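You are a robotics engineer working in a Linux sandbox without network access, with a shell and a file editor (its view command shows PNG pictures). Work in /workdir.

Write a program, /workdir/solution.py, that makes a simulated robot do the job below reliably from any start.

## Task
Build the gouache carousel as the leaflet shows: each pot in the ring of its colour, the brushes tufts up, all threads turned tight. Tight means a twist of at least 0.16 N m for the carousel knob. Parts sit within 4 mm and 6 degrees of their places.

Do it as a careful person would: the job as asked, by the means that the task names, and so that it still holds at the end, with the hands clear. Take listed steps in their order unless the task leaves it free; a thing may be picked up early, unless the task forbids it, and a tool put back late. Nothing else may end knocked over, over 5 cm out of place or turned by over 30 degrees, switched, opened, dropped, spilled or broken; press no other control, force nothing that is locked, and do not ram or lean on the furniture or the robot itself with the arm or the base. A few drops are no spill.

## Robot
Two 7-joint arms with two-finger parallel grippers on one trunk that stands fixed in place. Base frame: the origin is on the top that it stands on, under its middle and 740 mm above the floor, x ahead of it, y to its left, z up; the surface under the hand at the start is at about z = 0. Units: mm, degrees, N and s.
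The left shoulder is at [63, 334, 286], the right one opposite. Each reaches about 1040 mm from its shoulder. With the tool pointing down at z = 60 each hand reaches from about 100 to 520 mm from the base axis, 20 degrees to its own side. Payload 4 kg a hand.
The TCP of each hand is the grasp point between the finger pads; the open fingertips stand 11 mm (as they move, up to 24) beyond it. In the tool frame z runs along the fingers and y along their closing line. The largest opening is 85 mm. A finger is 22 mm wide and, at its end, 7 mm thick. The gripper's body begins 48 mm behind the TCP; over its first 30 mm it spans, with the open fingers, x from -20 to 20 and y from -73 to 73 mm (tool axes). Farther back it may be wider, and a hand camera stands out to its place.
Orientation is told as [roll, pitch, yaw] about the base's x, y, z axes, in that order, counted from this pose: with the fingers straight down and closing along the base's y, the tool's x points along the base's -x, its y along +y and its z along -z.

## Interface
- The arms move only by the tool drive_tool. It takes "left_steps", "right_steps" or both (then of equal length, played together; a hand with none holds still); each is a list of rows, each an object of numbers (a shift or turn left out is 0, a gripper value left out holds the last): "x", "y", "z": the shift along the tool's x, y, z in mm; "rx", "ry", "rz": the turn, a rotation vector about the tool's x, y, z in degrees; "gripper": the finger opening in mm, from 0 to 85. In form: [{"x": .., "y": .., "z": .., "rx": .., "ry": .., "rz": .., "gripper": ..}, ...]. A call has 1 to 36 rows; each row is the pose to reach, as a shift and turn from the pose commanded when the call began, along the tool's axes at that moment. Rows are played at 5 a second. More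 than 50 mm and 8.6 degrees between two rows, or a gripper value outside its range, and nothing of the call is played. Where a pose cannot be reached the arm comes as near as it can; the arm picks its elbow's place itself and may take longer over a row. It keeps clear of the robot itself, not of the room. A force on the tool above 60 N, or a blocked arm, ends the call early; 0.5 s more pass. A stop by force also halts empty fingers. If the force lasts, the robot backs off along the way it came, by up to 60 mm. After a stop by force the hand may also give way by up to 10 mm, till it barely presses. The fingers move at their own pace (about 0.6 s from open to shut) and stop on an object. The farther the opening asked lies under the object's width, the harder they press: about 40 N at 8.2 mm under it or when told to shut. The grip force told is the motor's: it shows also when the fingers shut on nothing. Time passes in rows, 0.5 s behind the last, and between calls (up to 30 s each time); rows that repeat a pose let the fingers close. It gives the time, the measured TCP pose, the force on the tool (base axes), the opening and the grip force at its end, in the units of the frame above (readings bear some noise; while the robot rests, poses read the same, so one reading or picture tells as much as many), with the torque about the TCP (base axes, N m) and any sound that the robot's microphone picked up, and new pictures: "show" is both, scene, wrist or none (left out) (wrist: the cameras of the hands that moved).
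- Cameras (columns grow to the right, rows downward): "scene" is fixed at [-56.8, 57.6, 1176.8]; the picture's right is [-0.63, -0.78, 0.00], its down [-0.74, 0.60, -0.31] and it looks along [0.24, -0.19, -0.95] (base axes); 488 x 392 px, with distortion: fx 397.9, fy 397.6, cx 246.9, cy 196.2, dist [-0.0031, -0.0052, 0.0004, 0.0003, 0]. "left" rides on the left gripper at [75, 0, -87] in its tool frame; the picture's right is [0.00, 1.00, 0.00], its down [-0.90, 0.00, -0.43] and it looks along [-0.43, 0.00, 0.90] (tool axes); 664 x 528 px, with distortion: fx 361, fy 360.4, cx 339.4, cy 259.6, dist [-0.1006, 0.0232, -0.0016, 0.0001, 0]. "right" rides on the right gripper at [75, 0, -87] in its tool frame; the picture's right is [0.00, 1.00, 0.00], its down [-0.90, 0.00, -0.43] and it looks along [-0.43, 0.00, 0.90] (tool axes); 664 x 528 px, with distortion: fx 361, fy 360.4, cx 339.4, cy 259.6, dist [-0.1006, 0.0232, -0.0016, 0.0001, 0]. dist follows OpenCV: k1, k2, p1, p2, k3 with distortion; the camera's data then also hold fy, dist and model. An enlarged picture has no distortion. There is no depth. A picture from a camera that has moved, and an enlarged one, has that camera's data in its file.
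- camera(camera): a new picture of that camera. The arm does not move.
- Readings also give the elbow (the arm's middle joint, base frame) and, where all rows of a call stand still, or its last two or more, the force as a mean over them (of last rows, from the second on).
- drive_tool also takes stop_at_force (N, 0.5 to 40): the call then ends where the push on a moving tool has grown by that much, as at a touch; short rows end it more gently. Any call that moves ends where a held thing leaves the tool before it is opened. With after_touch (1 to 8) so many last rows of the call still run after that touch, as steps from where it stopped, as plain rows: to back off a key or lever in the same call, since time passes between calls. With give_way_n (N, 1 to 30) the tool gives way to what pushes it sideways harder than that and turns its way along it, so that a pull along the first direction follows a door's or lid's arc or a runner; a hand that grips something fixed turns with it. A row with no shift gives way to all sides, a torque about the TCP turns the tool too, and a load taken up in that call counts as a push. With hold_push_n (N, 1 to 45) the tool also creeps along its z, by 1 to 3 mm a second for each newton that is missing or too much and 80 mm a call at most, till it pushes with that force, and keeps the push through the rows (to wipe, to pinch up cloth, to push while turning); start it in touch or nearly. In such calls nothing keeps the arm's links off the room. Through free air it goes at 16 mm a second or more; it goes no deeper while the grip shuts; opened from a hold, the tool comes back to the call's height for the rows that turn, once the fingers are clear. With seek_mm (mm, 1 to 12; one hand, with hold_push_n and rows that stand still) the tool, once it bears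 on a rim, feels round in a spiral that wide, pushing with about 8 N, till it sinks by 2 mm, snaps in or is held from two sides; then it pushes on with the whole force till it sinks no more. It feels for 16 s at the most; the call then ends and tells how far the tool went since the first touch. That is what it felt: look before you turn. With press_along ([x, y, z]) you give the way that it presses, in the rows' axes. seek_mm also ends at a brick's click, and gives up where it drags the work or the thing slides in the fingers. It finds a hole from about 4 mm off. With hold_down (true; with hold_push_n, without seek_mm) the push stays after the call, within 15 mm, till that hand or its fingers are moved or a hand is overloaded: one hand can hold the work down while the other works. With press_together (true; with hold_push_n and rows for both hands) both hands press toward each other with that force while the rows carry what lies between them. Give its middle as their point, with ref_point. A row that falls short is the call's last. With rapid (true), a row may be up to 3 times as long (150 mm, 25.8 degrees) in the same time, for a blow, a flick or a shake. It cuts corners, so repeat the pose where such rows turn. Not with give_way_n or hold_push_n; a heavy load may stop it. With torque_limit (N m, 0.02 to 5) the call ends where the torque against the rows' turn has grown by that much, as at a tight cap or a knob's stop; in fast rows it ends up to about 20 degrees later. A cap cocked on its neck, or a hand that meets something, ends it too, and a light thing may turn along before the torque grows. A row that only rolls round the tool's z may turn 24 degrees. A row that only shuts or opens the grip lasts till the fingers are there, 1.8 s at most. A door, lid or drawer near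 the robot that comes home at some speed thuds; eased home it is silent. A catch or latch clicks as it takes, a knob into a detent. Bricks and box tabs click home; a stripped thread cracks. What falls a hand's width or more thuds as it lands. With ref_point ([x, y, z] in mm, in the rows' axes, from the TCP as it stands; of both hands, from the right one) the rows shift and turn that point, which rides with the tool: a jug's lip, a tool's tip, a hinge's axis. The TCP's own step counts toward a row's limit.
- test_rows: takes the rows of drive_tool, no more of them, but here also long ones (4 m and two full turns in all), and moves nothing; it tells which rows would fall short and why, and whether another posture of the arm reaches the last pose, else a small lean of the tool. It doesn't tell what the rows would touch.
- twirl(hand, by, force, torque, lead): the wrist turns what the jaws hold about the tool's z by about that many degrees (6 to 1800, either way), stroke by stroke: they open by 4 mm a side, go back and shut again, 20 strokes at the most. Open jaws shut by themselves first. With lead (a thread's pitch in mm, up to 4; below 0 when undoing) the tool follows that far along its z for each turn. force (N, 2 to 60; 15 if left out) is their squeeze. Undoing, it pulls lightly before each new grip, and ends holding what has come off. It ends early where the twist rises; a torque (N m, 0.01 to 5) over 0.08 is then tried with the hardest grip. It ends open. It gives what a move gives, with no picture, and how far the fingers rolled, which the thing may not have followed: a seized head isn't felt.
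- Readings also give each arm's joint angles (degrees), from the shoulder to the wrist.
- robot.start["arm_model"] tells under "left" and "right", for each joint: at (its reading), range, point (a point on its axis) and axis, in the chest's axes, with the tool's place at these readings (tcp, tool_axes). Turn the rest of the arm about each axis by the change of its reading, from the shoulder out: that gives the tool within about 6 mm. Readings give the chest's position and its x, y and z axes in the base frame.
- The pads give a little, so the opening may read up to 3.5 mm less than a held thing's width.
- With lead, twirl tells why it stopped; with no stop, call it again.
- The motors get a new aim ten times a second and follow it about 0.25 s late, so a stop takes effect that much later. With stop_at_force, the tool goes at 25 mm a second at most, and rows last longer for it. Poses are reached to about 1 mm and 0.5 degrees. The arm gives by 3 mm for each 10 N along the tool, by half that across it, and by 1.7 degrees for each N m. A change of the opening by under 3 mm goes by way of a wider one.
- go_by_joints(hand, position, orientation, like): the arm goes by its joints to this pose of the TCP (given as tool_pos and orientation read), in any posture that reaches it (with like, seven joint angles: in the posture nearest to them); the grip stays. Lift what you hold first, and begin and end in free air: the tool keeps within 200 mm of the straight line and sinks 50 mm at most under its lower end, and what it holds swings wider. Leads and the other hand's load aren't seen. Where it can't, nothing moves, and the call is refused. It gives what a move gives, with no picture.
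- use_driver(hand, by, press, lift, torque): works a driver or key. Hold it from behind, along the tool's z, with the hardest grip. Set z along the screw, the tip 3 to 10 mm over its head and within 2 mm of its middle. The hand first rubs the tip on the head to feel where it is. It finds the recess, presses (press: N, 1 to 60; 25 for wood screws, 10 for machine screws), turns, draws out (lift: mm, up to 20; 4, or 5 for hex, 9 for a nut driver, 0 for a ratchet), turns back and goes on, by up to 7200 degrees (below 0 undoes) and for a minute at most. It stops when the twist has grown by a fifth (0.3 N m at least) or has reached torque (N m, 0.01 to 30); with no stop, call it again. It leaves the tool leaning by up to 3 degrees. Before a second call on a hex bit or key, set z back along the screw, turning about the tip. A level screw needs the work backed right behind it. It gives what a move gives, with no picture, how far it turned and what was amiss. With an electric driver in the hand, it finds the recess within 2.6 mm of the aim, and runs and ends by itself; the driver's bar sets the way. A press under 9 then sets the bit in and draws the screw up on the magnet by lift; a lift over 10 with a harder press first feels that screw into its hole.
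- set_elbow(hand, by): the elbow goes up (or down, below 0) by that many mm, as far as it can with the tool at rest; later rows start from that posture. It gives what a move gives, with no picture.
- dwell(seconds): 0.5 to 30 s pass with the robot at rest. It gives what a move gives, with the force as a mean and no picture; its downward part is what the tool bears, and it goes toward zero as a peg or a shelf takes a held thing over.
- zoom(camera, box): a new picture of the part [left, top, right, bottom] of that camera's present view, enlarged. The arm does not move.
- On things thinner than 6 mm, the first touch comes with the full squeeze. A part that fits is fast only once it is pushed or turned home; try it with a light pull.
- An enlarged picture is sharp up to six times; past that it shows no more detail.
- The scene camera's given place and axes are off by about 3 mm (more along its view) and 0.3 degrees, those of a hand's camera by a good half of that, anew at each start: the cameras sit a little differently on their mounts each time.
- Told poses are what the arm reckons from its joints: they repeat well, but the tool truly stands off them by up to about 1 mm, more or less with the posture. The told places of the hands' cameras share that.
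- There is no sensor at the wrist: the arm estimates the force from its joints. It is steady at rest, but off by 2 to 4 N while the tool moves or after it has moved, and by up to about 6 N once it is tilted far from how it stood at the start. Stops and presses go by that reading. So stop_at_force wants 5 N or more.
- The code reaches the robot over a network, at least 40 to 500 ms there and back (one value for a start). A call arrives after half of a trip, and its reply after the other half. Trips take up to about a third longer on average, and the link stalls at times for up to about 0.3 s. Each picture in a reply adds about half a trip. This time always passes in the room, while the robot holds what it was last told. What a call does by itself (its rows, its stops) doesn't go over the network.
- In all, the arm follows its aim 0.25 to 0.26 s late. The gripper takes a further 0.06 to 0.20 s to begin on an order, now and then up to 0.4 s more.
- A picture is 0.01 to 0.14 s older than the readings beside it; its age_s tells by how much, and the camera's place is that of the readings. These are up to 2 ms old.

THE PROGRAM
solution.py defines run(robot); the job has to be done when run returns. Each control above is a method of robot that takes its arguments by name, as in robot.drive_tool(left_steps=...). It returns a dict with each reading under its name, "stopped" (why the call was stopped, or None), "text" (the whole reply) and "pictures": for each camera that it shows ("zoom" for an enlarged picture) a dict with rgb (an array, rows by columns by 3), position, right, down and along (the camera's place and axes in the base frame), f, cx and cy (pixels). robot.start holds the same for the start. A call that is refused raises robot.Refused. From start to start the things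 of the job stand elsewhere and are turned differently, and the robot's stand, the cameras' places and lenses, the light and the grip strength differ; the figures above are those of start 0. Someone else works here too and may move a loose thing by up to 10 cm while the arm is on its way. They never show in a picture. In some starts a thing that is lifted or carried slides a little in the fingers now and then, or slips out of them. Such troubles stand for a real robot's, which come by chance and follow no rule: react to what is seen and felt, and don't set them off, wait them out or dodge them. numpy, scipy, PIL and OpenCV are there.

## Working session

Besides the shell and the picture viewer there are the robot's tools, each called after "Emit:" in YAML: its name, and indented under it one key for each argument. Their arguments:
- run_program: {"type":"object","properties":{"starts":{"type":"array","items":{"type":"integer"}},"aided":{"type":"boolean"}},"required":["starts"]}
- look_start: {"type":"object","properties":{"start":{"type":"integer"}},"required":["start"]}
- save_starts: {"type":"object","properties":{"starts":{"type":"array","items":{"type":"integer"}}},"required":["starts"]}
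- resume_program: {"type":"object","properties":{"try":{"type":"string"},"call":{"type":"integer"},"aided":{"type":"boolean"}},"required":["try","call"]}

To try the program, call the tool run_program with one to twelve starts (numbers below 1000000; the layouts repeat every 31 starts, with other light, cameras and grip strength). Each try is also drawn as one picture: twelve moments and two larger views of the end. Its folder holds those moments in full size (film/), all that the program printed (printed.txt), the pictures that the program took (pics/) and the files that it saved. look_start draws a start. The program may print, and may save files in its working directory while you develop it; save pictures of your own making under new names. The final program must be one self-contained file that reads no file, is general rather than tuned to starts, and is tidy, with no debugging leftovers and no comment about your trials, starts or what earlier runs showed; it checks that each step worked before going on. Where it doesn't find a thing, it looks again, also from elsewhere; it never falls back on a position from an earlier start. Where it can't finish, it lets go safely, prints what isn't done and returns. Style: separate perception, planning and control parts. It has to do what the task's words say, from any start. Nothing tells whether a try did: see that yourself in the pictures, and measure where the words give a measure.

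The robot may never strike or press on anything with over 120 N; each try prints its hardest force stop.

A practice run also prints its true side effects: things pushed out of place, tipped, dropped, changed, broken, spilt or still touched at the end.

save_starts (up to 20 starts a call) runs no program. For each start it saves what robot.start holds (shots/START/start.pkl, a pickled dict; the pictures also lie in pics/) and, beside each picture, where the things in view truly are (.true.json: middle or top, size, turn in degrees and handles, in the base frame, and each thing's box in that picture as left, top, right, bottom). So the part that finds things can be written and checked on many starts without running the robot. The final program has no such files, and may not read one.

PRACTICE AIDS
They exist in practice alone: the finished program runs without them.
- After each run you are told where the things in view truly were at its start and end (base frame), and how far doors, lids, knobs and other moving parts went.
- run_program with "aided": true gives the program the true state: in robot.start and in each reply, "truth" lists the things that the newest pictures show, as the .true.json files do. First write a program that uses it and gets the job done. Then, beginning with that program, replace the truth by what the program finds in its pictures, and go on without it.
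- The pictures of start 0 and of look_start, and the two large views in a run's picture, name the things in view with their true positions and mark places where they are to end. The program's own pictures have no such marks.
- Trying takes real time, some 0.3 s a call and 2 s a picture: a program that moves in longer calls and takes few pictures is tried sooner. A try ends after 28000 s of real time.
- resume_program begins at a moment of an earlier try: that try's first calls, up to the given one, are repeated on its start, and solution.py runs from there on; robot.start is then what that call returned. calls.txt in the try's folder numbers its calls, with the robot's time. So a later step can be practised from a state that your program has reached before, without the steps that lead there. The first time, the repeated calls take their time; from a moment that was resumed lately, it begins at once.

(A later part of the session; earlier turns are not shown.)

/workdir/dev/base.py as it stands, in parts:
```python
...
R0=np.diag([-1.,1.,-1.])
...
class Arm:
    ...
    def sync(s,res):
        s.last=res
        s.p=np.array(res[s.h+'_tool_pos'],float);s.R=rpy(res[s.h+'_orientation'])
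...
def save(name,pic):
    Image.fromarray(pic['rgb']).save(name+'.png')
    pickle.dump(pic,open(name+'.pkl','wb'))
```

View /workdir/view/a.png

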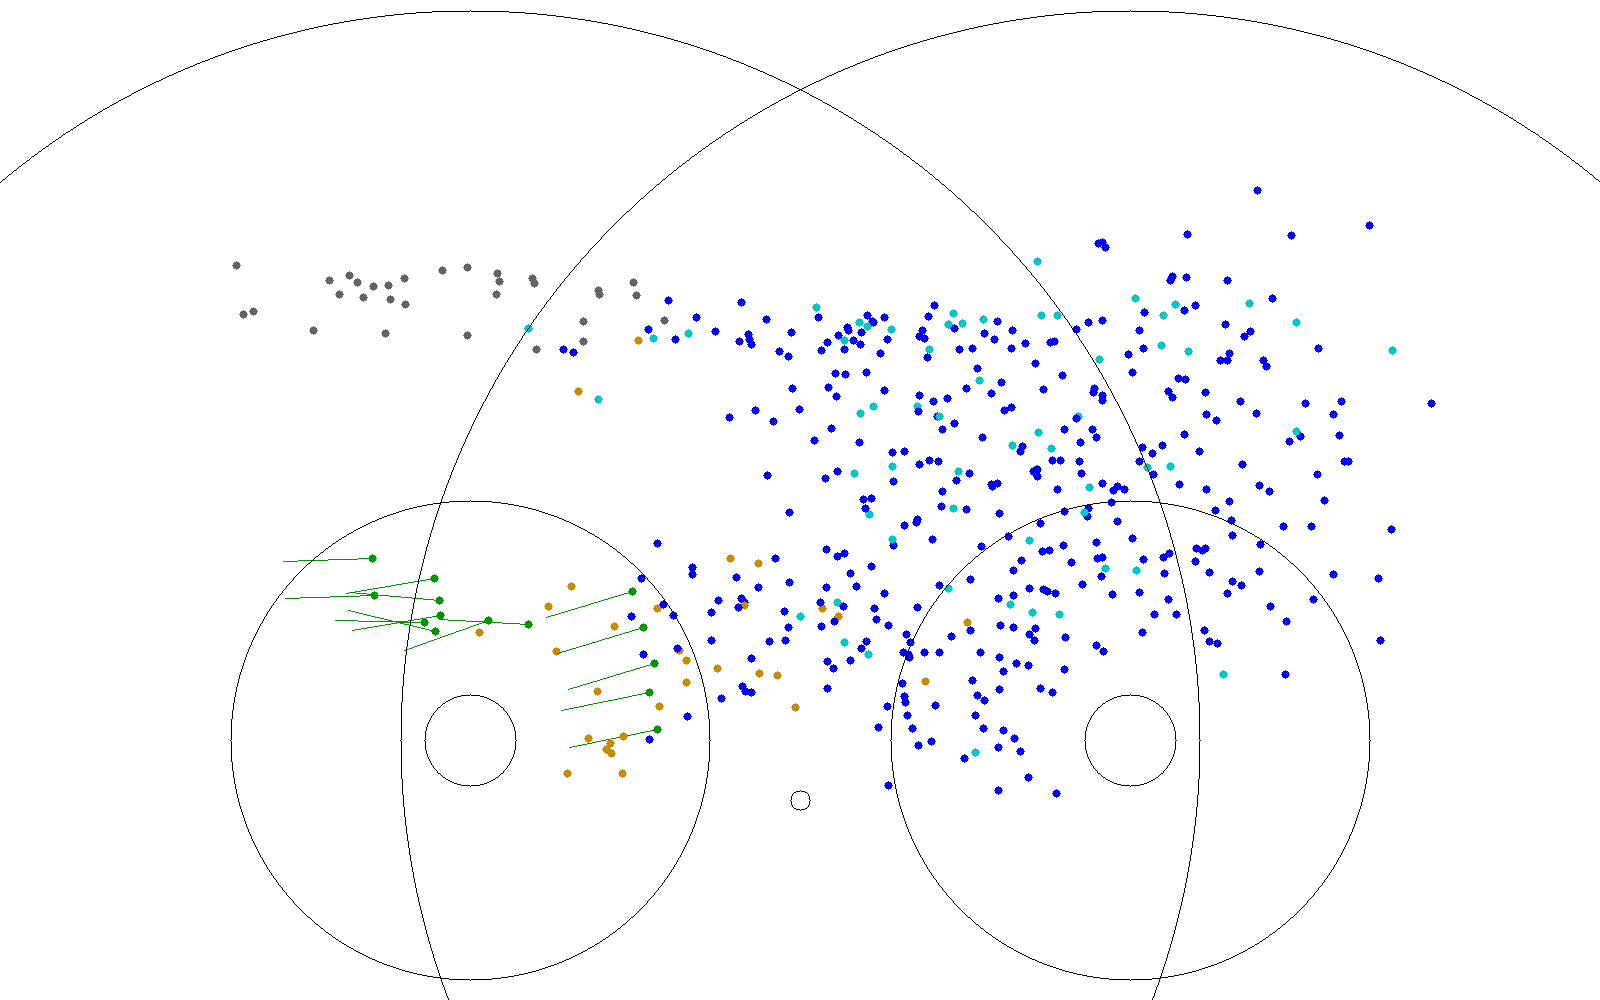

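```bash
cd /workdir; cat >> dev/base.py <<'E'
def skew(a): return np.array([[0,-a[2],a[1]],[a[2],0,-a[0]],[-a[1],a[0],0]])
class Kin:
    def __init__(s,start,hand):
        m=start['arm_model'][hand]; c=np.array(start['chest position']); A=np.array(start['chest axes']).T
        s.at=np.radians(m['at']); s.lim=np.radians(m['range'])
        s.pt=np.array(m['point'])@A.T+c; s.ax=np.array(m['axis'])@A.T; s.ax/=np.linalg.norm(s.ax,axis=1)[:,None]
        s.tcp=A@np.array(m['tcp'])+c; s.R=A@np.array(m['tool_axes']).T
        s.K=[skew(a) for a in s.ax]
    def fk(s,q):
        R=np.eye(3);t=np.zeros(3);P=[];A=[]
        for i in range(7):
            P.append(R@s.pt[i]+t);A.append(R@s.ax[i])
            d=q[i]-s.at[i];K=s.K[i];Ri=np.eye(3)+math.sin(d)*K+(1-math.cos(d))*K@K
            t=t+R@(s.pt[i]-Ri@s.pt[i]);R=R@Ri
        return R@s.tcp+t,R@s.R,np.array(P),np.array(A)
    def ik(s,p,R,q,q3=0):
        q=np.array(q,float);q[2]=q3;idx=[0,1,3,4,5,6]
        for it in range(100):
            pp,RR,P,A=s.fk(q)
            e=np.r_[(p-pp)/300,Rot.from_matrix(R@RR.T).as_rotvec()]
            if np.linalg.norm(e)<1e-4: return (q+np.pi)%(2*np.pi)-np.pi
            J=np.vstack([np.cross(A,pp-P).T/300,A.T])[:,idx]
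            dq=J.T@np.linalg.solve(J@J.T+1e-3*np.eye(6),e); q[idx]+=dq*min(1,0.4/np.abs(dq).max())
        return None
E
python3 - <<'E'
exec(open('/workdir/dev/base.py').read())
np.set_printoptions(precision=2,suppress=True,linewidth=150)
for st in (0,5):
  d=pickle.load(open(f'/workdir/shots/{st}/start.pkl','rb'))
  for h in ['left','right']:
    k=Kin(d,h); p,R,P,A=k.fk(np.zeros(7)); print(h,p);print(R);print(np.c_[P,A])
k=Kin(d,'right')
print(k.fk(np.radians([-79.6, -52.4, -75.5, 114.7, -50.5, 85.6, -162.5]))[0])
E
```

```text
left [  59.82  328.7  1330.36]
[[-1.  0.  0.]
 [-0. -1.  0.]
 [ 0.  0.  1.]]
[[  59.77  330.12  157.4     0.      0.     -1.  ]
 [  59.73  335.48  285.7    -0.      1.      0.  ]
 [  59.73  341.94  496.13    0.      0.      1.  ]
 [  59.79  335.53  706.52   -0.      1.     -0.  ]
 [  59.79  329.1   914.93    0.      0.      1.  ]
 [  59.83  328.94 1020.86   -0.      1.     -0.  ]
 [  59.83  328.76 1188.26    0.      0.      1.  ]]
right [  60.3  -328.44 1330.45]
[[-1.  0.  0.]
 [-0. -1.  0.]
 [ 0.  0.  1.]]
[[  60.03 -329.88  157.4     0.      0.      1.  ]
 [  60.07 -335.21  285.7    -0.      1.      0.  ]
 [  60.09 -341.57  496.07   -0.      0.     -1.  ]
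 [  60.07 -335.27  706.53   -0.      1.      0.  ]
 [  60.1  -328.92  914.98   -0.     -0.     -1.  ]
 [  60.15 -328.74 1020.95   -0.      1.     -0.  ]
 [  60.24 -328.52 1188.35   -0.     -0.     -1.  ]]
left [  59.94  328.59 1330.46]
[[-1.  0.  0.]
 [-0. -1. -0.]
 [ 0. -0.  1.]]
[[  59.77  330.02  157.5     0.      0.     -1.  ]
 [  59.77  335.36  285.8    -0.      1.      0.  ]
 [  59.79  341.79  496.21    0.     -0.      1.  ]
 [  59.75  335.41  706.59   -0.      1.      0.  ]
 [  59.79  328.96  915.06    0.     -0.      1.  ]
 [  59.84  328.83 1020.96   -0.      1.      0.  ]
 [  59.86  328.6  1188.36    0.     -0.      1.  ]]
right [  60.02 -328.53 1330.45]
[[-1.  0. -0.]
 [-0. -1.  0.]
 [-0.  0.  1.]]
[[  60.03 -329.98  157.5     0.      0.      1.  ]
 [  60.04 -335.31  285.8    -0.      1.      0.  ]
 [  60.04 -341.68  496.17    0.      0.     -1.  ]
 [  60.03 -335.35  706.6    -0.      1.     -0.  ]
 [  60.01 -328.95  915.      0.     -0.     -1.  ]
 [  60.02 -328.78 1020.95   -0.      1.     -0.  ]
 [  60.03 -328.55 1188.45    0.     -0.     -1.  ]]
[289.68 -90.2  199.82]
```

```bash
cd /workdir; cat >> dev/base.py <<'E'
def to_rpy(R): return [float(v) for v in Rot.from_matrix(R@R0.T).as_euler('xyz',degrees=True)]
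def goj(a,K,p,R,q3=0):
    b=K.fk(np.zeros(7))[2][0]
    w=np.array(p)-R[:,2]*309
    az=math.atan2(w[1]-b[1],w[0]-b[0])*(-1 if a.h=='left' else 1)
    q=K.ik(np.array(p,float),R,[az,0.3,0,1.7,0,1.1,0],q3)
    print('ik',None if q is None else np.degrees(q).round(0))
    try:
        res=a.r.go_by_joints(hand=a.h,position=[float(v) for v in p],orientation=to_rpy(R),like=[float(v) for v in np.degrees(q)])
    except a.r.Refused as e:
        print('REFUSED',e); return None
    a.sync(res); print(a.h,'gbj',np.round(p),res[a.h+'_tool_pos'],res[a.h+'_orientation'],res[a.h+'_joint angles'],res['t'],res['stopped'])
    return res
def look_pose(target,az,el,dist):
    """camera at azimuth az (direction from the target), elevation el; camera above/behind"""
    az,el=np.radians([az,el]); v=-np.array([math.cos(az)*math.cos(el),math.sin(az)*math.cos(el),math.sin(el)])
    return v
def tool(yaw,tilt):
    """yaw: azimuth of the camera side (tool x); tilt>0: fingers lean to the camera side"""
    a=math.radians(yaw); x=np.array([math.cos(a),math.sin(a),0]); z=np.array([0,0,-1.]); y=np.cross(z,x)
    return np.c_[x,y,z]@Rot.from_euler('y',tilt,degrees=True).as_matrix()
def proj(pic,P):
    d=np.atleast_2d(P)-pic['position']; z=d@pic['along']; x=d@pic['right']/z; y=d@pic['down']/z
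    if 'dist' in pic:
        k1,k2,p1,p2,k3=pic['dist']; r=x*x+y*y; f=1+k1*r+k2*r*r+k3*r**3
        x,y=x*f+2*p1*x*y+p2*(r+2*x*x),y*f+p1*(r+2*y*y)+2*p2*x*y
    return np.c_[pic['cx']+pic['f']*x,pic['cy']+pic.get('fy',pic['f'])*y]
def shot(robot,hand,name,zooms=()):
    pic=robot.camera(camera=hand)['pictures'][hand]; save(name,pic)
    for i,(P,half) in enumerate(zooms):
        c=proj(pic,P)[0]; hw=half*pic['f']/((np.array(P)-pic['position'])@pic['along'])
        b=[max(0,c[0]-hw*1.25),max(0,c[1]-hw),min(664,c[0]+hw*1.25),min(528,c[1]+hw)]
        try: save(f'{name}_z{i}',robot.zoom(camera=hand,box=[float(v) for v in b])['pictures']['zoom'])
        except robot.Refused as e: print('REF',e)
def aim(target,R,dist):
    cam=np.array([75,0,-87.]); al=np.array([-0.43,0,0.9])
    v=Rot.from_euler('y',14,degrees=True).apply(al)
    return np.array(target)-R@(cam+v*dist)
E
cat dev/base.py > solution.py; cat >> solution.py <<'E'
def run(robot):
    L=Arm(robot,'left');Rr=Arm(robot,'right');KL=Kin(robot.start,'left');KR=Kin(robot.start,'right')
    goj(Rr,KR,[400,-450,300],tool(0,0))
    goj(L,KL,[420,300,300],tool(0,0))
    W=[459,217,20]
    for i,(yaw,tilt,d) in enumerate([(0,12,260),(90,12,260),(-90,12,260),(170,12,260),(170,55,280),(100,55,280)]):
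        R=tool(yaw,tilt)
        if goj(L,KL,aim(W,R,d),R): shot(robot,'left',f'w{i}',[(W,60),([520,217,15],60)] if i in(0,4) else [(W,75)])
    B=[295,-92,40]
    goj(L,KL,[350,300,300],tool(0,0))
    for i,(yaw,tilt,d) in enumerate([(0,12,240),(90,12,240),(90,65,280),(-30,-30,260)]):
        R=tool(yaw,tilt)
        if goj(L,KL,aim(B,R,d),R): shot(robot,'left',f'b{i}',[(B,50)])
    Q=[188,170,16]
    for i,(yaw,tilt,d) in enumerate([(-20,12,280),(-20,-25,240)]):
        R=tool(yaw,tilt)
        if goj(L,KL,aim(Q,R,d),R): shot(robot,'left',f'q{i}',[(Q,85),([93,5,5],35)])
    goj(L,KL,[350,330,300],tool(0,0))
    N=[545,-515,20]
    for i,(yaw,tilt,d) in enumerate([(0,12,200),(-90,12,200),(-150,60,260)]):
        R=tool(yaw,tilt)
        if goj(Rr,KR,aim(N,R,d),R): shot(robot,'right',f'n{i}',[(N,40),([399,-541,20],35)])
    goj(Rr,KR,[350,-330,300],tool(0,0))
    goj(Rr,KR,[350,-130,300],tool(-45,-40)); shot(robot,'right','mast0')
    goj(Rr,KR,[350,-130,400],tool(-45,-70)); shot(robot,'right','mast1')
    goj(Rr,KR,[350,-0,300],tool(-90,-60)); shot(robot,'right','grip0')
    goj(L,KL,[350,330,300],tool(90,0)); shot(robot,'right','grip1')
E
```

```text
(no output)
```

Emit:
run_program:
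  starts: [0]

```text
start 0: the program crashed; ended at 47 s after 15 calls; force stops 0; side effects: none; picture: runs/005_start0/film.png
truly, at the start (base frame, mm): bearing ring middle [93.0, 5.0, 5.0], turned -90.0 degrees; paint wheel middle [459.0, 217.0, 25.0], turned 5.0 degrees; small lemon gouache pot middle [314.0, -317.0, 20.0], turned -61.0 degrees; small gold gouache pot middle [163.0, -265.0, 20.0], turned -169.0 degrees; small orange gouache pot middle [129.0, -203.0, 20.0], turned 66.0 degrees; small scarlet gouache pot middle [239.0, -395.0, 20.0], turned 113.0 degrees; small rose gouache pot middle [7.0, -256.0, 20.0], turned 31.0 degrees; small violet gouache pot middle [42.0, -164.0, 20.0], turned -94.0 degrees; small cobalt gouache pot middle [391.0, 1.0, 20.0], turned 38.0 degrees; small turquoise gouache pot middle [194.0, -470.0, 20.0], turned -122.0 degrees; small green gouache pot middle [399.0, -541.0, 20.0], turned -122.0 degrees; small umber gouache pot middle [409.0, -368.0, 20.0], turned -44.0 degrees; small black gouache pot middle [274.0, -511.0, 20.0], turned -1.0 degrees; small white gouache pot middle [160.0, -580.0, 20.0], turned 141.0 degrees; rinsing cup middle [420.0, -179.0, 20.0], turned 161.0 degrees; rinsing cup middle [331.0, -236.0, 20.0], turned 112.0 degrees
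truly, at the end (base frame, mm): bearing ring middle [93.0, 5.0, 5.0], turned -90.0 degrees; paint wheel middle [459.0, 217.0, 25.0], turned 5.0 degrees; small lemon gouache pot middle [314.0, -317.0, 20.0], turned -61.0 degrees; small gold gouache pot middle [163.0, -265.0, 20.0], turned -169.0 degrees; small orange gouache pot middle [129.0, -203.0, 20.0], turned 66.0 degrees; small scarlet gouache pot middle [239.0, -395.0, 20.0], turned 113.0 degrees; small rose gouache pot middle [7.0, -256.0, 20.0], turned 31.0 degrees; small violet gouache pot middle [42.0, -164.0, 20.0], turned -94.0 degrees; small cobalt gouache pot middle [391.0, 1.0, 20.0], turned 38.0 degrees; small turquoise gouache pot middle [194.0, -470.0, 20.0], turned -122.0 degrees; small green gouache pot middle [399.0, -541.0, 20.0], turned -122.0 degrees; small umber gouache pot middle [409.0, -368.0, 20.0], turned -44.0 degrees; small black gouache pot middle [274.0, -511.0, 20.0], turned -1.0 degrees; small white gouache pot middle [160.0, -580.0, 20.0], turned 141.0 degrees; rinsing cup middle [420.0, -179.0, 20.0], turned 161.0 degrees; rinsing cup middle [331.0, -236.0, 20.0], turned 112.0 degrees
ik [-20.   8.   0.  99.   0.  73.  20.]
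right gbj [ 400 -450  300] [399.9, -450.4, 299.9] [0.2, -0.1, 179.9] [-16.0, 8.1, 4.1, 99.0, -0.4, 72.8, 20.1] 9.2 None
ik [ 5.  8.  0. 99.  0. 73. -5.]
left gbj [420 300 300] [419.7, 300.1, 299.9] [-0.1, -0.1, 180.0] [7.7, 8.3, 3.6, 98.9, -0.4, 73.0, -4.0] 17.0 None
ik [ 22.  10.   0. 124.   8.  35. -28.]
left gbj [402. 217. 179.] [401.2, 217.3, 178.8] [0.1, 11.7, -179.8] [20.6, 10.2, -1.4, 123.8, 8.0, 35.4, -28.2] 19.7 None
ik [  30.   29.    0.   95.   12.   63. -126.]
left gbj [459. 160. 179.] [459.2, 159.6, 178.5] [0.0, 11.9, -89.8] [32.2, 28.5, 3.0, 95.1, 10.0, 62.7, -124.7] 27.2 None
ik [ -1.  21.   0. 107. -15.  53. 101.]
left gbj [459. 274. 179.] [458.7, 274.1, 178.4] [0.0, 11.7, 90.3] [-2.4, 21.4, -1.6, 107.2, -14.0, 52.4, 99.3] 40.6 None
ik [ 14.  37.   0.  79.  -1.  76. 176.]
left gbj [515. 207. 179.] [515.1, 206.7, 178.5] [-0.3, 11.9, -10.1] [11.5, 37.3, -4.7, 79.2, 1.5, 75.4, 174.0] 46.2 None
ik None
AttributeError: 'NoneType' object has no attribute 'degrees'

The above exception was the direct cause of the following exception:

Traceback (most recent call last):
  File "solution.py", line 107, in run
    if goj(L,KL,aim(W,R,d),R): shot(robot,'left',f'w{i}',[(W,60),([520,217,15],60)] if i in(0,4) else [(W,75)])
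       ~~~^^^^^^^^^^^^^^^^^^^
  File "solution.py", line 70, in goj
    res=a.r.go_by_joints(hand=a.h,position=[float(v) for v in p],orientation=to_rpy(R),like=[float(v) for v in np.degrees(q)])
                                                                                                               ~~~~~~~~~~^^^
TypeError: loop of ufunc does not support argument 0 of type NoneType which has no callable degrees method
```

```bash
cd /workdir; python3 - <<'E'
s=open('dev/base.py').read()
s=s.replace("    try:\n        res=a.r.go_by_joints","    if q is None: return None\n    try:\n        res=a.r.go_by_joints")
open('dev/base.py','w').write(s)
t=open('solution.py').read()
t=t[t.index('def run(robot)'):]
t=t.replace("[(0,12,260),(90,12,260),(-90,12,260),(170,12,260),(170,55,280),(100,55,280)]","[(80,55,280),(0,-40,230),(30,85,260)]").replace("if i in(0,4)","if i in(0,)")
open('solution.py','w').write(s+t)
E
```

```text
(no output)
```

Emit:
run_program:
  starts: [0]
  aided: true

```text
start 0: the program ran to its end; ended at 107 s after 46 calls; force stops 0; side effects: none; picture: runs/006_start0/film.png
truly, at the start (base frame, mm): bearing ring middle [93.0, 5.0, 5.0], turned -90.0 degrees; paint wheel middle [459.0, 217.0, 25.0], turned 5.0 degrees; small lemon gouache pot middle [314.0, -317.0, 20.0], turned -61.0 degrees; small gold gouache pot middle [163.0, -265.0, 20.0], turned -169.0 degrees; small orange gouache pot middle [129.0, -203.0, 20.0], turned 66.0 degrees; small scarlet gouache pot middle [239.0, -395.0, 20.0], turned 113.0 degrees; small rose gouache pot middle [7.0, -256.0, 20.0], turned 31.0 degrees; small violet gouache pot middle [42.0, -164.0, 20.0], turned -94.0 degrees; small cobalt gouache pot middle [391.0,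 1.0, 20.0], turned 38.0 degrees; small turquoise gouache pot middle [194.0, -470.0, 20.0], turned -122.0 degrees; small green gouache pot middle [399.0, -541.0, 20.0], turned -122.0 degrees; small umber gouache pot middle [409.0, -368.0, 20.0], turned -44.0 degrees; small black gouache pot middle [274.0, -511.0, 20.0], turned -1.0 degrees; small white gouache pot middle [160.0, -580.0, 20.0], turned 141.0 degrees; rinsing cup middle [420.0, -179.0, 20.0], turned 161.0 degrees; rinsing cup middle [331.0, -236.0, 20.0], turned 112.0 degrees
truly, at the end (base frame, mm): bearing ring middle [93.0, 5.0, 5.0], turned -90.0 degrees; paint wheel middle [459.0, 217.0, 25.0], turned 5.0 degrees; small lemon gouache pot middle [314.0, -317.0, 20.0], turned -61.0 degrees; small gold gouache pot middle [163.0, -265.0, 20.0], turned -169.0 degrees; small orange gouache pot middle [129.0, -203.0, 20.0], turned 66.0 degrees; small scarlet gouache pot middle [239.0, -395.0, 20.0], turned 113.0 degrees; small rose gouache pot middle [7.0, -256.0, 20.0], turned 31.0 degrees; small violet gouache pot middle [42.0, -164.0, 20.0], turned -94.0 degrees; small cobalt gouache pot middle [391.0, 1.0, 20.0], turned 38.0 degrees; small turquoise gouache pot middle [194.0, -470.0, 20.0], turned -122.0 degrees; small green gouache pot middle [399.0, -541.0, 20.0], turned -122.0 degrees; small umber gouache pot middle [409.0, -368.0, 20.0], turned -44.0 degrees; small black gouache pot middle [274.0, -511.0, 20.0], turned -1.0 degrees; rinsing cup middle [420.0, -179.0, 20.0], turned 161.0 degrees; rinsing cup middle [331.0, -236.0, 20.0], turned 112.0 degrees; gouache brush middle [156.0, 149.0, 16.0], turned 33.0 degrees
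ed one
ik [ 92.  82.   0. 110.  59.  79. 170.]
REFUSED it found no way there; nothing moved
ik [  6.  -1.   0. 109.   0.  72.  -6.]
left gbj [350 300 300] [349.7, 300.0, 300.1] [-0.1, -0.1, 179.9] [6.0, -1.0, 0.3, 109.0, 0.1, 72.1, -5.6] 37.0 None
ik [ 75.  26.   0. 100.  15.  52. -84.]
left gbj [238. -92. 179.] [237.7, -91.9, 178.4] [-0.3, 11.9, -179.9] [73.9, 25.9, -1.2, 99.8, 15.3, 52.6, -84.3] 41.7 None
ik [  67.   45.    0.   65.    5.   82. -158.]
left gbj [ 295. -149.  179.] [294.8, -149.4, 178.7] [-0.1, 11.9, -89.9] [67.3, 44.5, 1.9, 64.8, 3.5, 81.6, -156.8] 47.4 None
ik None
ik [ 51.  61.   0.  34. -11. 113. -23.]
left gbj [ 350. -124.  196.] [349.7, -123.4, 196.5] [-0.2, -30.1, 150.3] [50.7, 60.7, -2.4, 34.4, -9.7, 112.8, -24.1] 56.0 None
ik [ 83. -18.   0. 145.  14.  49. -72.]
left gbj [134. 190. 195.] [135.2, 188.0, 193.5] [-1.3, 11.2, 160.2] [75.6, -16.4, -4.6, 144.0, 12.1, 48.6, -68.1] 62.9 stopped (left hand): the arm was blocked (upper arm on something outside); the commanded pose is now the measured one
ik [ 37.  21.   0. 117.  -8.  66. -12.]
left gbj [223. 157. 161.] [223.6, 157.3, 161.6] [0.1, -25.1, 159.7] [37.3, 21.2, 0.5, 117.4, -8.0, 65.7, -11.8] 68.2 None
ik [ -0.  -1.   0. 109.   0.  72.   0.]
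left gbj [350 330 300] [349.7, 330.2, 299.8] [0.2, 0.0, -179.7] [4.7, -1.4, 5.2, 109.4, -0.1, 72.0, 0.1] 72.2 None
ik [-27.  28.   0. 110. -10.  31.  36.]
right gbj [ 488. -515.  119.] [488.4, -515.6, 118.9] [0.3, 11.9, -179.8] [-26.5, 28.2, 0.7, 110.1, -10.8, 31.3, 36.0] 75.0 None
ik [ -8.  36.   0.  94.  16.  49. -93.]
right gbj [ 545. -458.  119.] [540.9, -457.3, 124.5] [-2.2, 12.3, 90.4] [-6.5, 34.1, 1.8, 97.1, 15.2, 45.7, -91.7] 83.8 None
ik None
ik [ -0.  -1.   0. 109.   0.  72.   0.]
right gbj [ 350 -330  300] [350.2, -330.0, 299.9] [0.1, 0.2, 179.9] [-4.5, -1.2, -4.2, 109.2, 0.0, 71.8, 0.2] 90.9 None
ik [  8.  21.   0.  95. -31.  90. -45.]
right gbj [ 350 -130  300] [349.9, -129.8, 299.9] [0.2, -39.7, 134.9] [7.0, 21.3, -1.2, 95.1, -30.3, 90.0, -46.0] 94.0 None
ik [ -1.  31.   0.  86. -47. 117. -44.]
right gbj [ 350 -130  400] [350.5, -130.6, 400.3] [0.1, -70.0, 134.9] [-2.0, 30.8, -1.8, 85.9, -46.7, 116.1, -44.8] 96.7 None
ik [ 12.  13.   0. 127. -78.  60. -46.]
right gbj [350   0 300] [349.9, 0.6, 300.5] [0.3, -59.9, 89.9] [10.9, 13.1, -1.2, 126.8, -77.3, 60.0, -46.9] 101.0 None
ik [ -0.  -1.   0. 109.   0.  72. -90.]
left gbj [350 330 300] [350.0, 330.1, 299.8] [0.0, 0.0, -90.0] [3.0, -1.3, 3.2, 109.3, 0.1, 72.0, -89.8] 106.8 None
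```

```bash
cd /workdir; cat > dev/m.py <<'E'
import sys,numpy as np,cv2
# usage: m.py out cols scale files...
out,cols,sc=sys.argv[1],int(sys.argv[2]),float(sys.argv[3]); fs=sys.argv[4:]
ims=[]
for f in fs:
    im=cv2.imread(f)
    if im is None: print('missing',f); continue
    if sc!=1: im=cv2.resize(im,None,fx=sc,fy=sc,interpolation=cv2.INTER_AREA if sc<1 else cv2.INTER_CUBIC)
    cv2.putText(im,f.split('/')[-1][:-4],(4,14),0,0.5,(0,255,255),1); ims.append(im)
H=max(i.shape[0] for i in ims);W=max(i.shape[1] for i in ims)
S=np.zeros((H*((len(ims)+cols-1)//cols),W*cols,3),np.uint8)
for k,i in enumerate(ims): S[k//cols*H:k//cols*H+i.shape[0],k%cols*W:k%cols*W+i.shape[1]]=i
cv2.imwrite(f'/workdir/view/{out}.png',S)
E
head -12 runs/006_start0/printed.txt; ls runs/005_start0/*.png runs/006_start0/*.png | xargs -n1 basename | tr '\n' ' '; A=runs/005_start0; B=runs/006_start0; python3 dev/m.py a 3 1 $A/w0_z0.png $A/w0_z1.png $B/w0_z0.png $B/w0_z1.png $B/b0_z0.png $B/b3_z0.png $B/q1_z0.png $B/n0_z0.png $B/n1_z1.png;  python3 dev/m.py b 3 1 $B/mast0.png $B/mast1.png $B/grip0.png $B/grip1.png $B/n1.png $B/q0.png
```

```text
ik [-20.   8.   0.  99.   0.  73.  20.]
right gbj [ 400 -450  300] [400.2, -450.1, 299.8] [0.2, 0.2, 179.8] [-17.1, 8.0, 2.9, 99.2, -0.3, 72.6, 19.8] 9.2 None
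ik [ 5.  8.  0. 99.  0. 73. -5.]
left gbj [420 300 300] [419.9, 300.0, 300.4] [-0.2, 0.0, 180.0] [7.4, 8.2, 3.2, 98.9, -0.3, 72.9, -4.2] 17.0 None
ik [  58.   62.    0.   66.   34.   97. -148.]
left gbj [431.  56. 111.] [430.4, 55.6, 111.7] [0.1, 54.9, -100.1] [58.2, 61.7, 0.5, 66.8, 33.3, 96.6, -147.9] 25.0 None
ik [ 10.  63.   0.  45.  -7. 112. -10.]
left gbj [525. 217. 144.] [478.8, 154.0, 120.5] [-36.7, -22.2, -149.1] [25.3, 62.6, -0.8, 51.7, 5.1, 107.6, -49.8] 32.1 stopped (left hand): the arm was blocked (forearm on something outside); the commanded pose is now the measured one
ik [ 92.  82.   0. 110.  59.  79. 170.]
REFUSED it found no way there; nothing moved
ik [  6.  -1.   0. 109.   0.  72.  -6.]
left gbj [350 300 300] [349.7, 300.0, 300.1] [-0.1, -0.1, 179.9] [6.0, -1.0, 0.3, 109.0, 0.1, 72.1, -5.6] 37.0 None
film.png w0.png w0_z0.png w0_z1.png w1.png w1_z0.png w2.png w2_z0.png w3.png w3_z0.png b0.png b0_z0.png b1.png b1_z0.png b3.png b3_z0.png film.png grip0.png grip1.png mast0.png mast1.png n0.png n0_z0.png n0_z1.png n1.png n1_z0.png n1_z1.png q0.png q0_z0.png q0_z1.png q1.png q1_z0.png q1_z1.png w0.png w0_z0.png w0_z1.png w1.png w1_z0.png 
```

View /workdir/view/a.png

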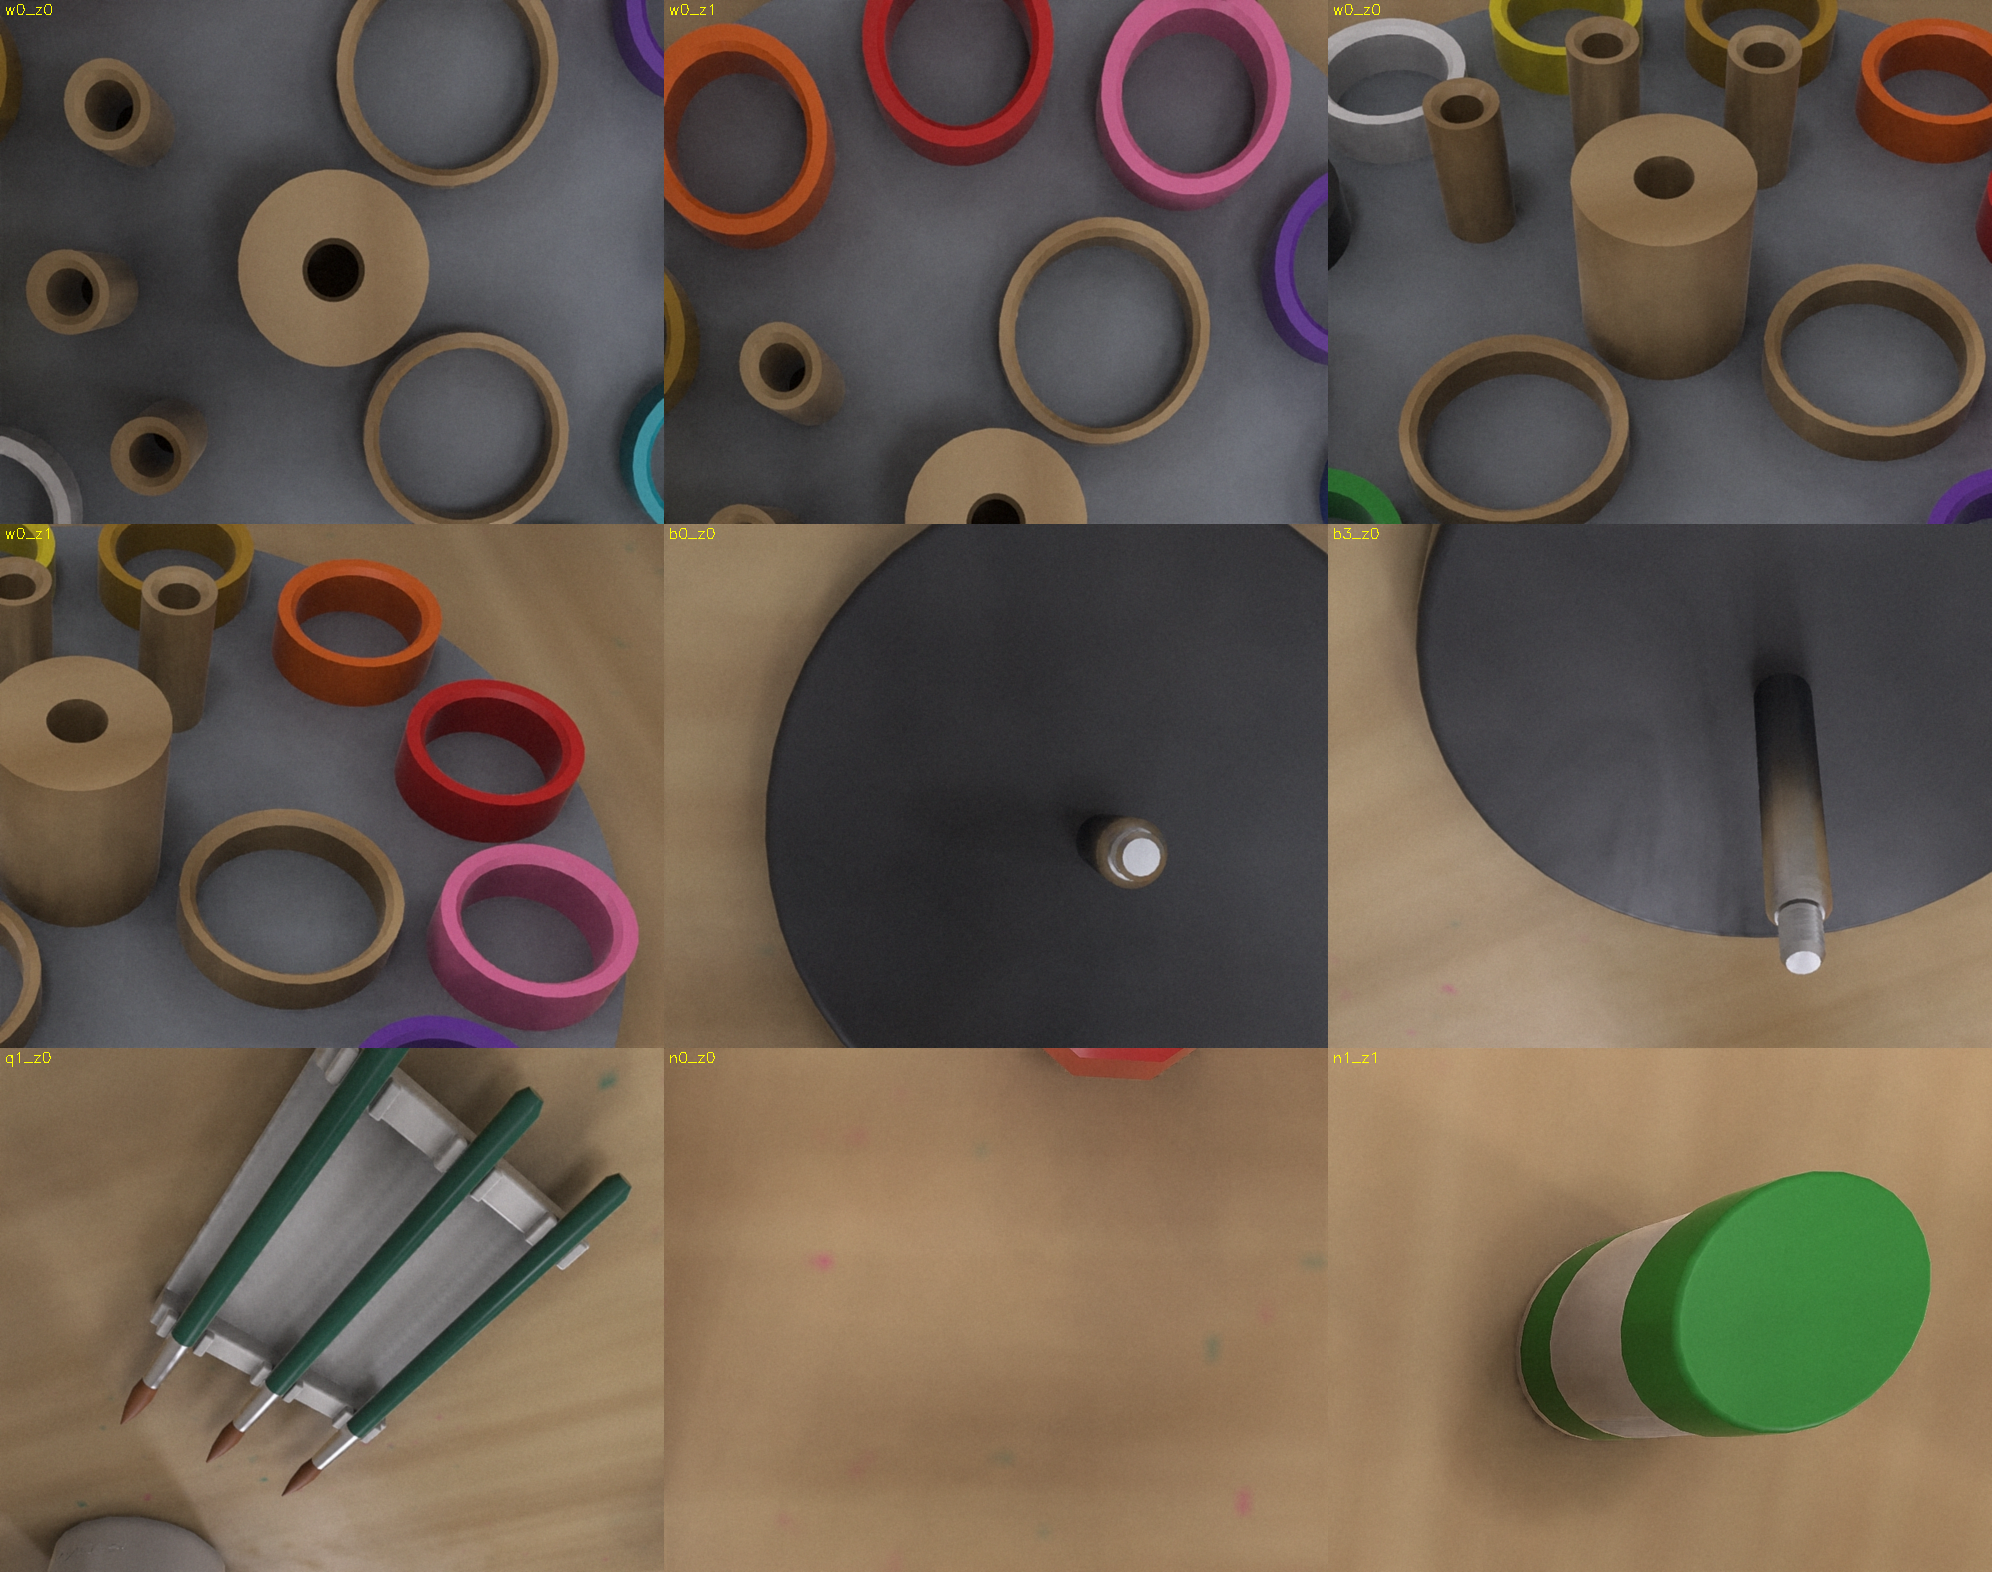

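View /workdir/view/b.png

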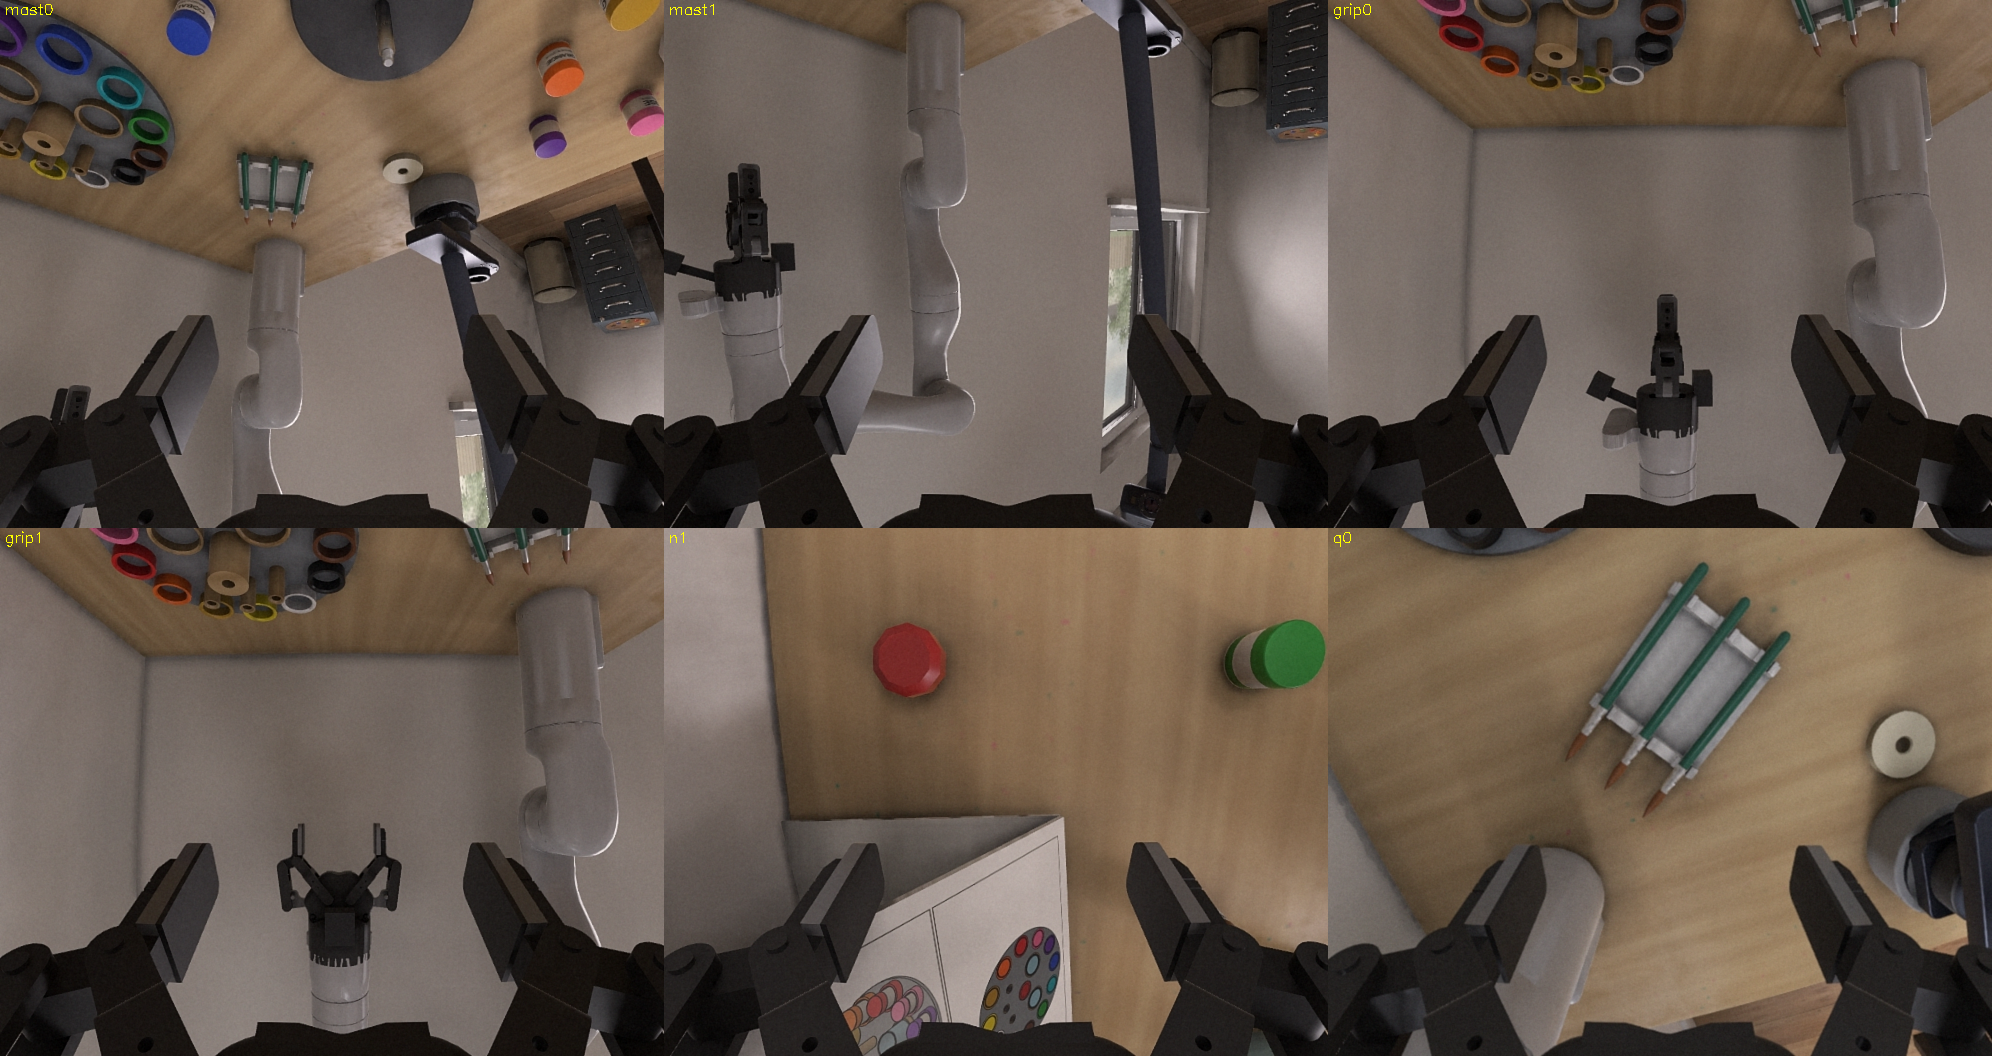

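```bash
cd /workdir; cat > dev/geo.py <<'E'
exec(open('/workdir/dev/base.py').read())
np.set_printoptions(precision=2,suppress=True,linewidth=150)
def ld(n): return pickle.load(open(f'/workdir/runs/{n}.pkl','rb'))
def ray(pic,uv):
    uv=np.atleast_2d(np.array(uv,float))
    K=np.array([[pic['f'],0,pic['cx']],[0,pic.get('fy',pic['f']),pic['cy']],[0,0,1]])
    n=cv2.undistortPoints(uv[:,None],K,np.array(pic.get('dist',np.zeros(5)),float))[:,0]
    d=n[:,:1]*pic['right']+n[:,1:]*pic['down']+pic['along']
    return d/np.linalg.norm(d,axis=1)[:,None]
def hit(pic,uv,z):
    d=ray(pic,uv); return pic['position']+d*((z-pic['position'][2])/d[:,2])[:,None]
def tri(obs):
    A=np.zeros((3,3));b=np.zeros(3)
    for pic,uv in obs:
        d=ray(pic,uv)[0];M=np.eye(3)-np.outer(d,d);A+=M;b+=M@pic['position']
    return np.linalg.solve(A,b)
def ortho(pic,c,z,half,res):
    n=int(2*half/res); g=(np.arange(n)-(n-1)/2)*res
    X,Y=np.meshgrid(c[0]-g,c[1]-g,indexing='ij')
    P=np.c_[X.ravel(),Y.ravel(),np.full(X.size,z)]
    uv=proj(pic,P).astype(np.float32)
    d=P-pic['position']; zz=d@pic['along']; bad=(zz<1)|(np.hypot(d@pic['right'],d@pic['down'])>1.5*zz); uv[bad]=-9
    return cv2.remap(pic['rgb'],uv[:,0].reshape(n,n),uv[:,1].reshape(n,n),cv2.INTER_LINEAR)
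def edges(pic,c,r,z,w=1.5,n=120,a0=0,a1=360):
    a=np.radians(np.linspace(a0,a1,n,endpoint=False)); t=np.linspace(-w,w,41)
    P=np.stack([c[0]+(r+t[None])*np.cos(a)[:,None],c[1]+(r+t[None])*np.sin(a)[:,None],np.full((n,41),z)],-1)
    uv=proj(pic,P.reshape(-1,3)).astype(np.float32); H,W=pic['rgb'].shape[:2]
    ok=((uv>1)&(uv<[W-2,H-2])).all(1).reshape(n,41).all(1)
    S=cv2.remap(cv2.GaussianBlur(pic['rgb'].astype(np.float32),(0,0),0.8),uv[:,0].reshape(n,41),uv[:,1].reshape(n,41),cv2.INTER_LINEAR)
    G=np.linalg.norm(S[:,2:]-S[:,:-2],axis=2); k=G.argmax(1)+1
    return uv.reshape(n,41,2)[np.arange(n),k][ok]
from scipy.optimize import least_squares
def fitc(pics,c,r,z,w=1.5):
    x=np.array([c[0],c[1],z,r],float)
    for it in range(4):
        E=[(p,edges(p,x[:2],x[3],x[2],w if it<2 else w/2)) for p in pics]; E=[e for e in E if len(e[1])>20]
        f=lambda x:np.concatenate([np.linalg.norm(hit(p,e,x[2])[:,:2]-x[:2],axis=1)-x[3] for p,e in E])
        s=least_squares(f,x,loss='cauchy',f_scale=0.2); x=s.x
    return x,np.median(np.abs(s.fun))
E
python3 - <<'E'
exec(open('/workdir/dev/geo.py').read())
a=ld('005_start0/w0_z0');b=ld('006_start0/w0_z0');a1=ld('005_start0/w0_z1');b1=ld('006_start0/w0_z1')
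print('hub',tri([(a,(333,269)),(b,(336,177))]))
for n,u,v in [('t1',(108,104),(436,50)),('t2',(69,291),(274,43)),('t3',(151,454),(133,105)),('cupA',(446,70),(546,347))]:
    print(n,tri([(a,u),(b,v)]))
print('rose',tri([(a1,(532,85)),(b1,(540,396))]))
print('cup',tri([(a1,(440,330)),(b1,(292,361))]))
V=[ld(f'005_start0/w{i}') for i in range(4)]+[ld('006_start0/w0')]
Image.fromarray(np.hstack([ortho(v,(459,217),20,140,0.4) for v in V[:2]])).save('/workdir/view/a.png')
E
```

```text
hub [459.4  216.75  47.66]
t1 [492.95 264.61  39.2 ]
t2 [454.38 275.05  38.55]
t3 [418.16 258.13  38.98]
cupA [504.74 190.53  12.81]
rose [557.05 171.21  15.66]
cup [504.79 190.69  15.64]
```

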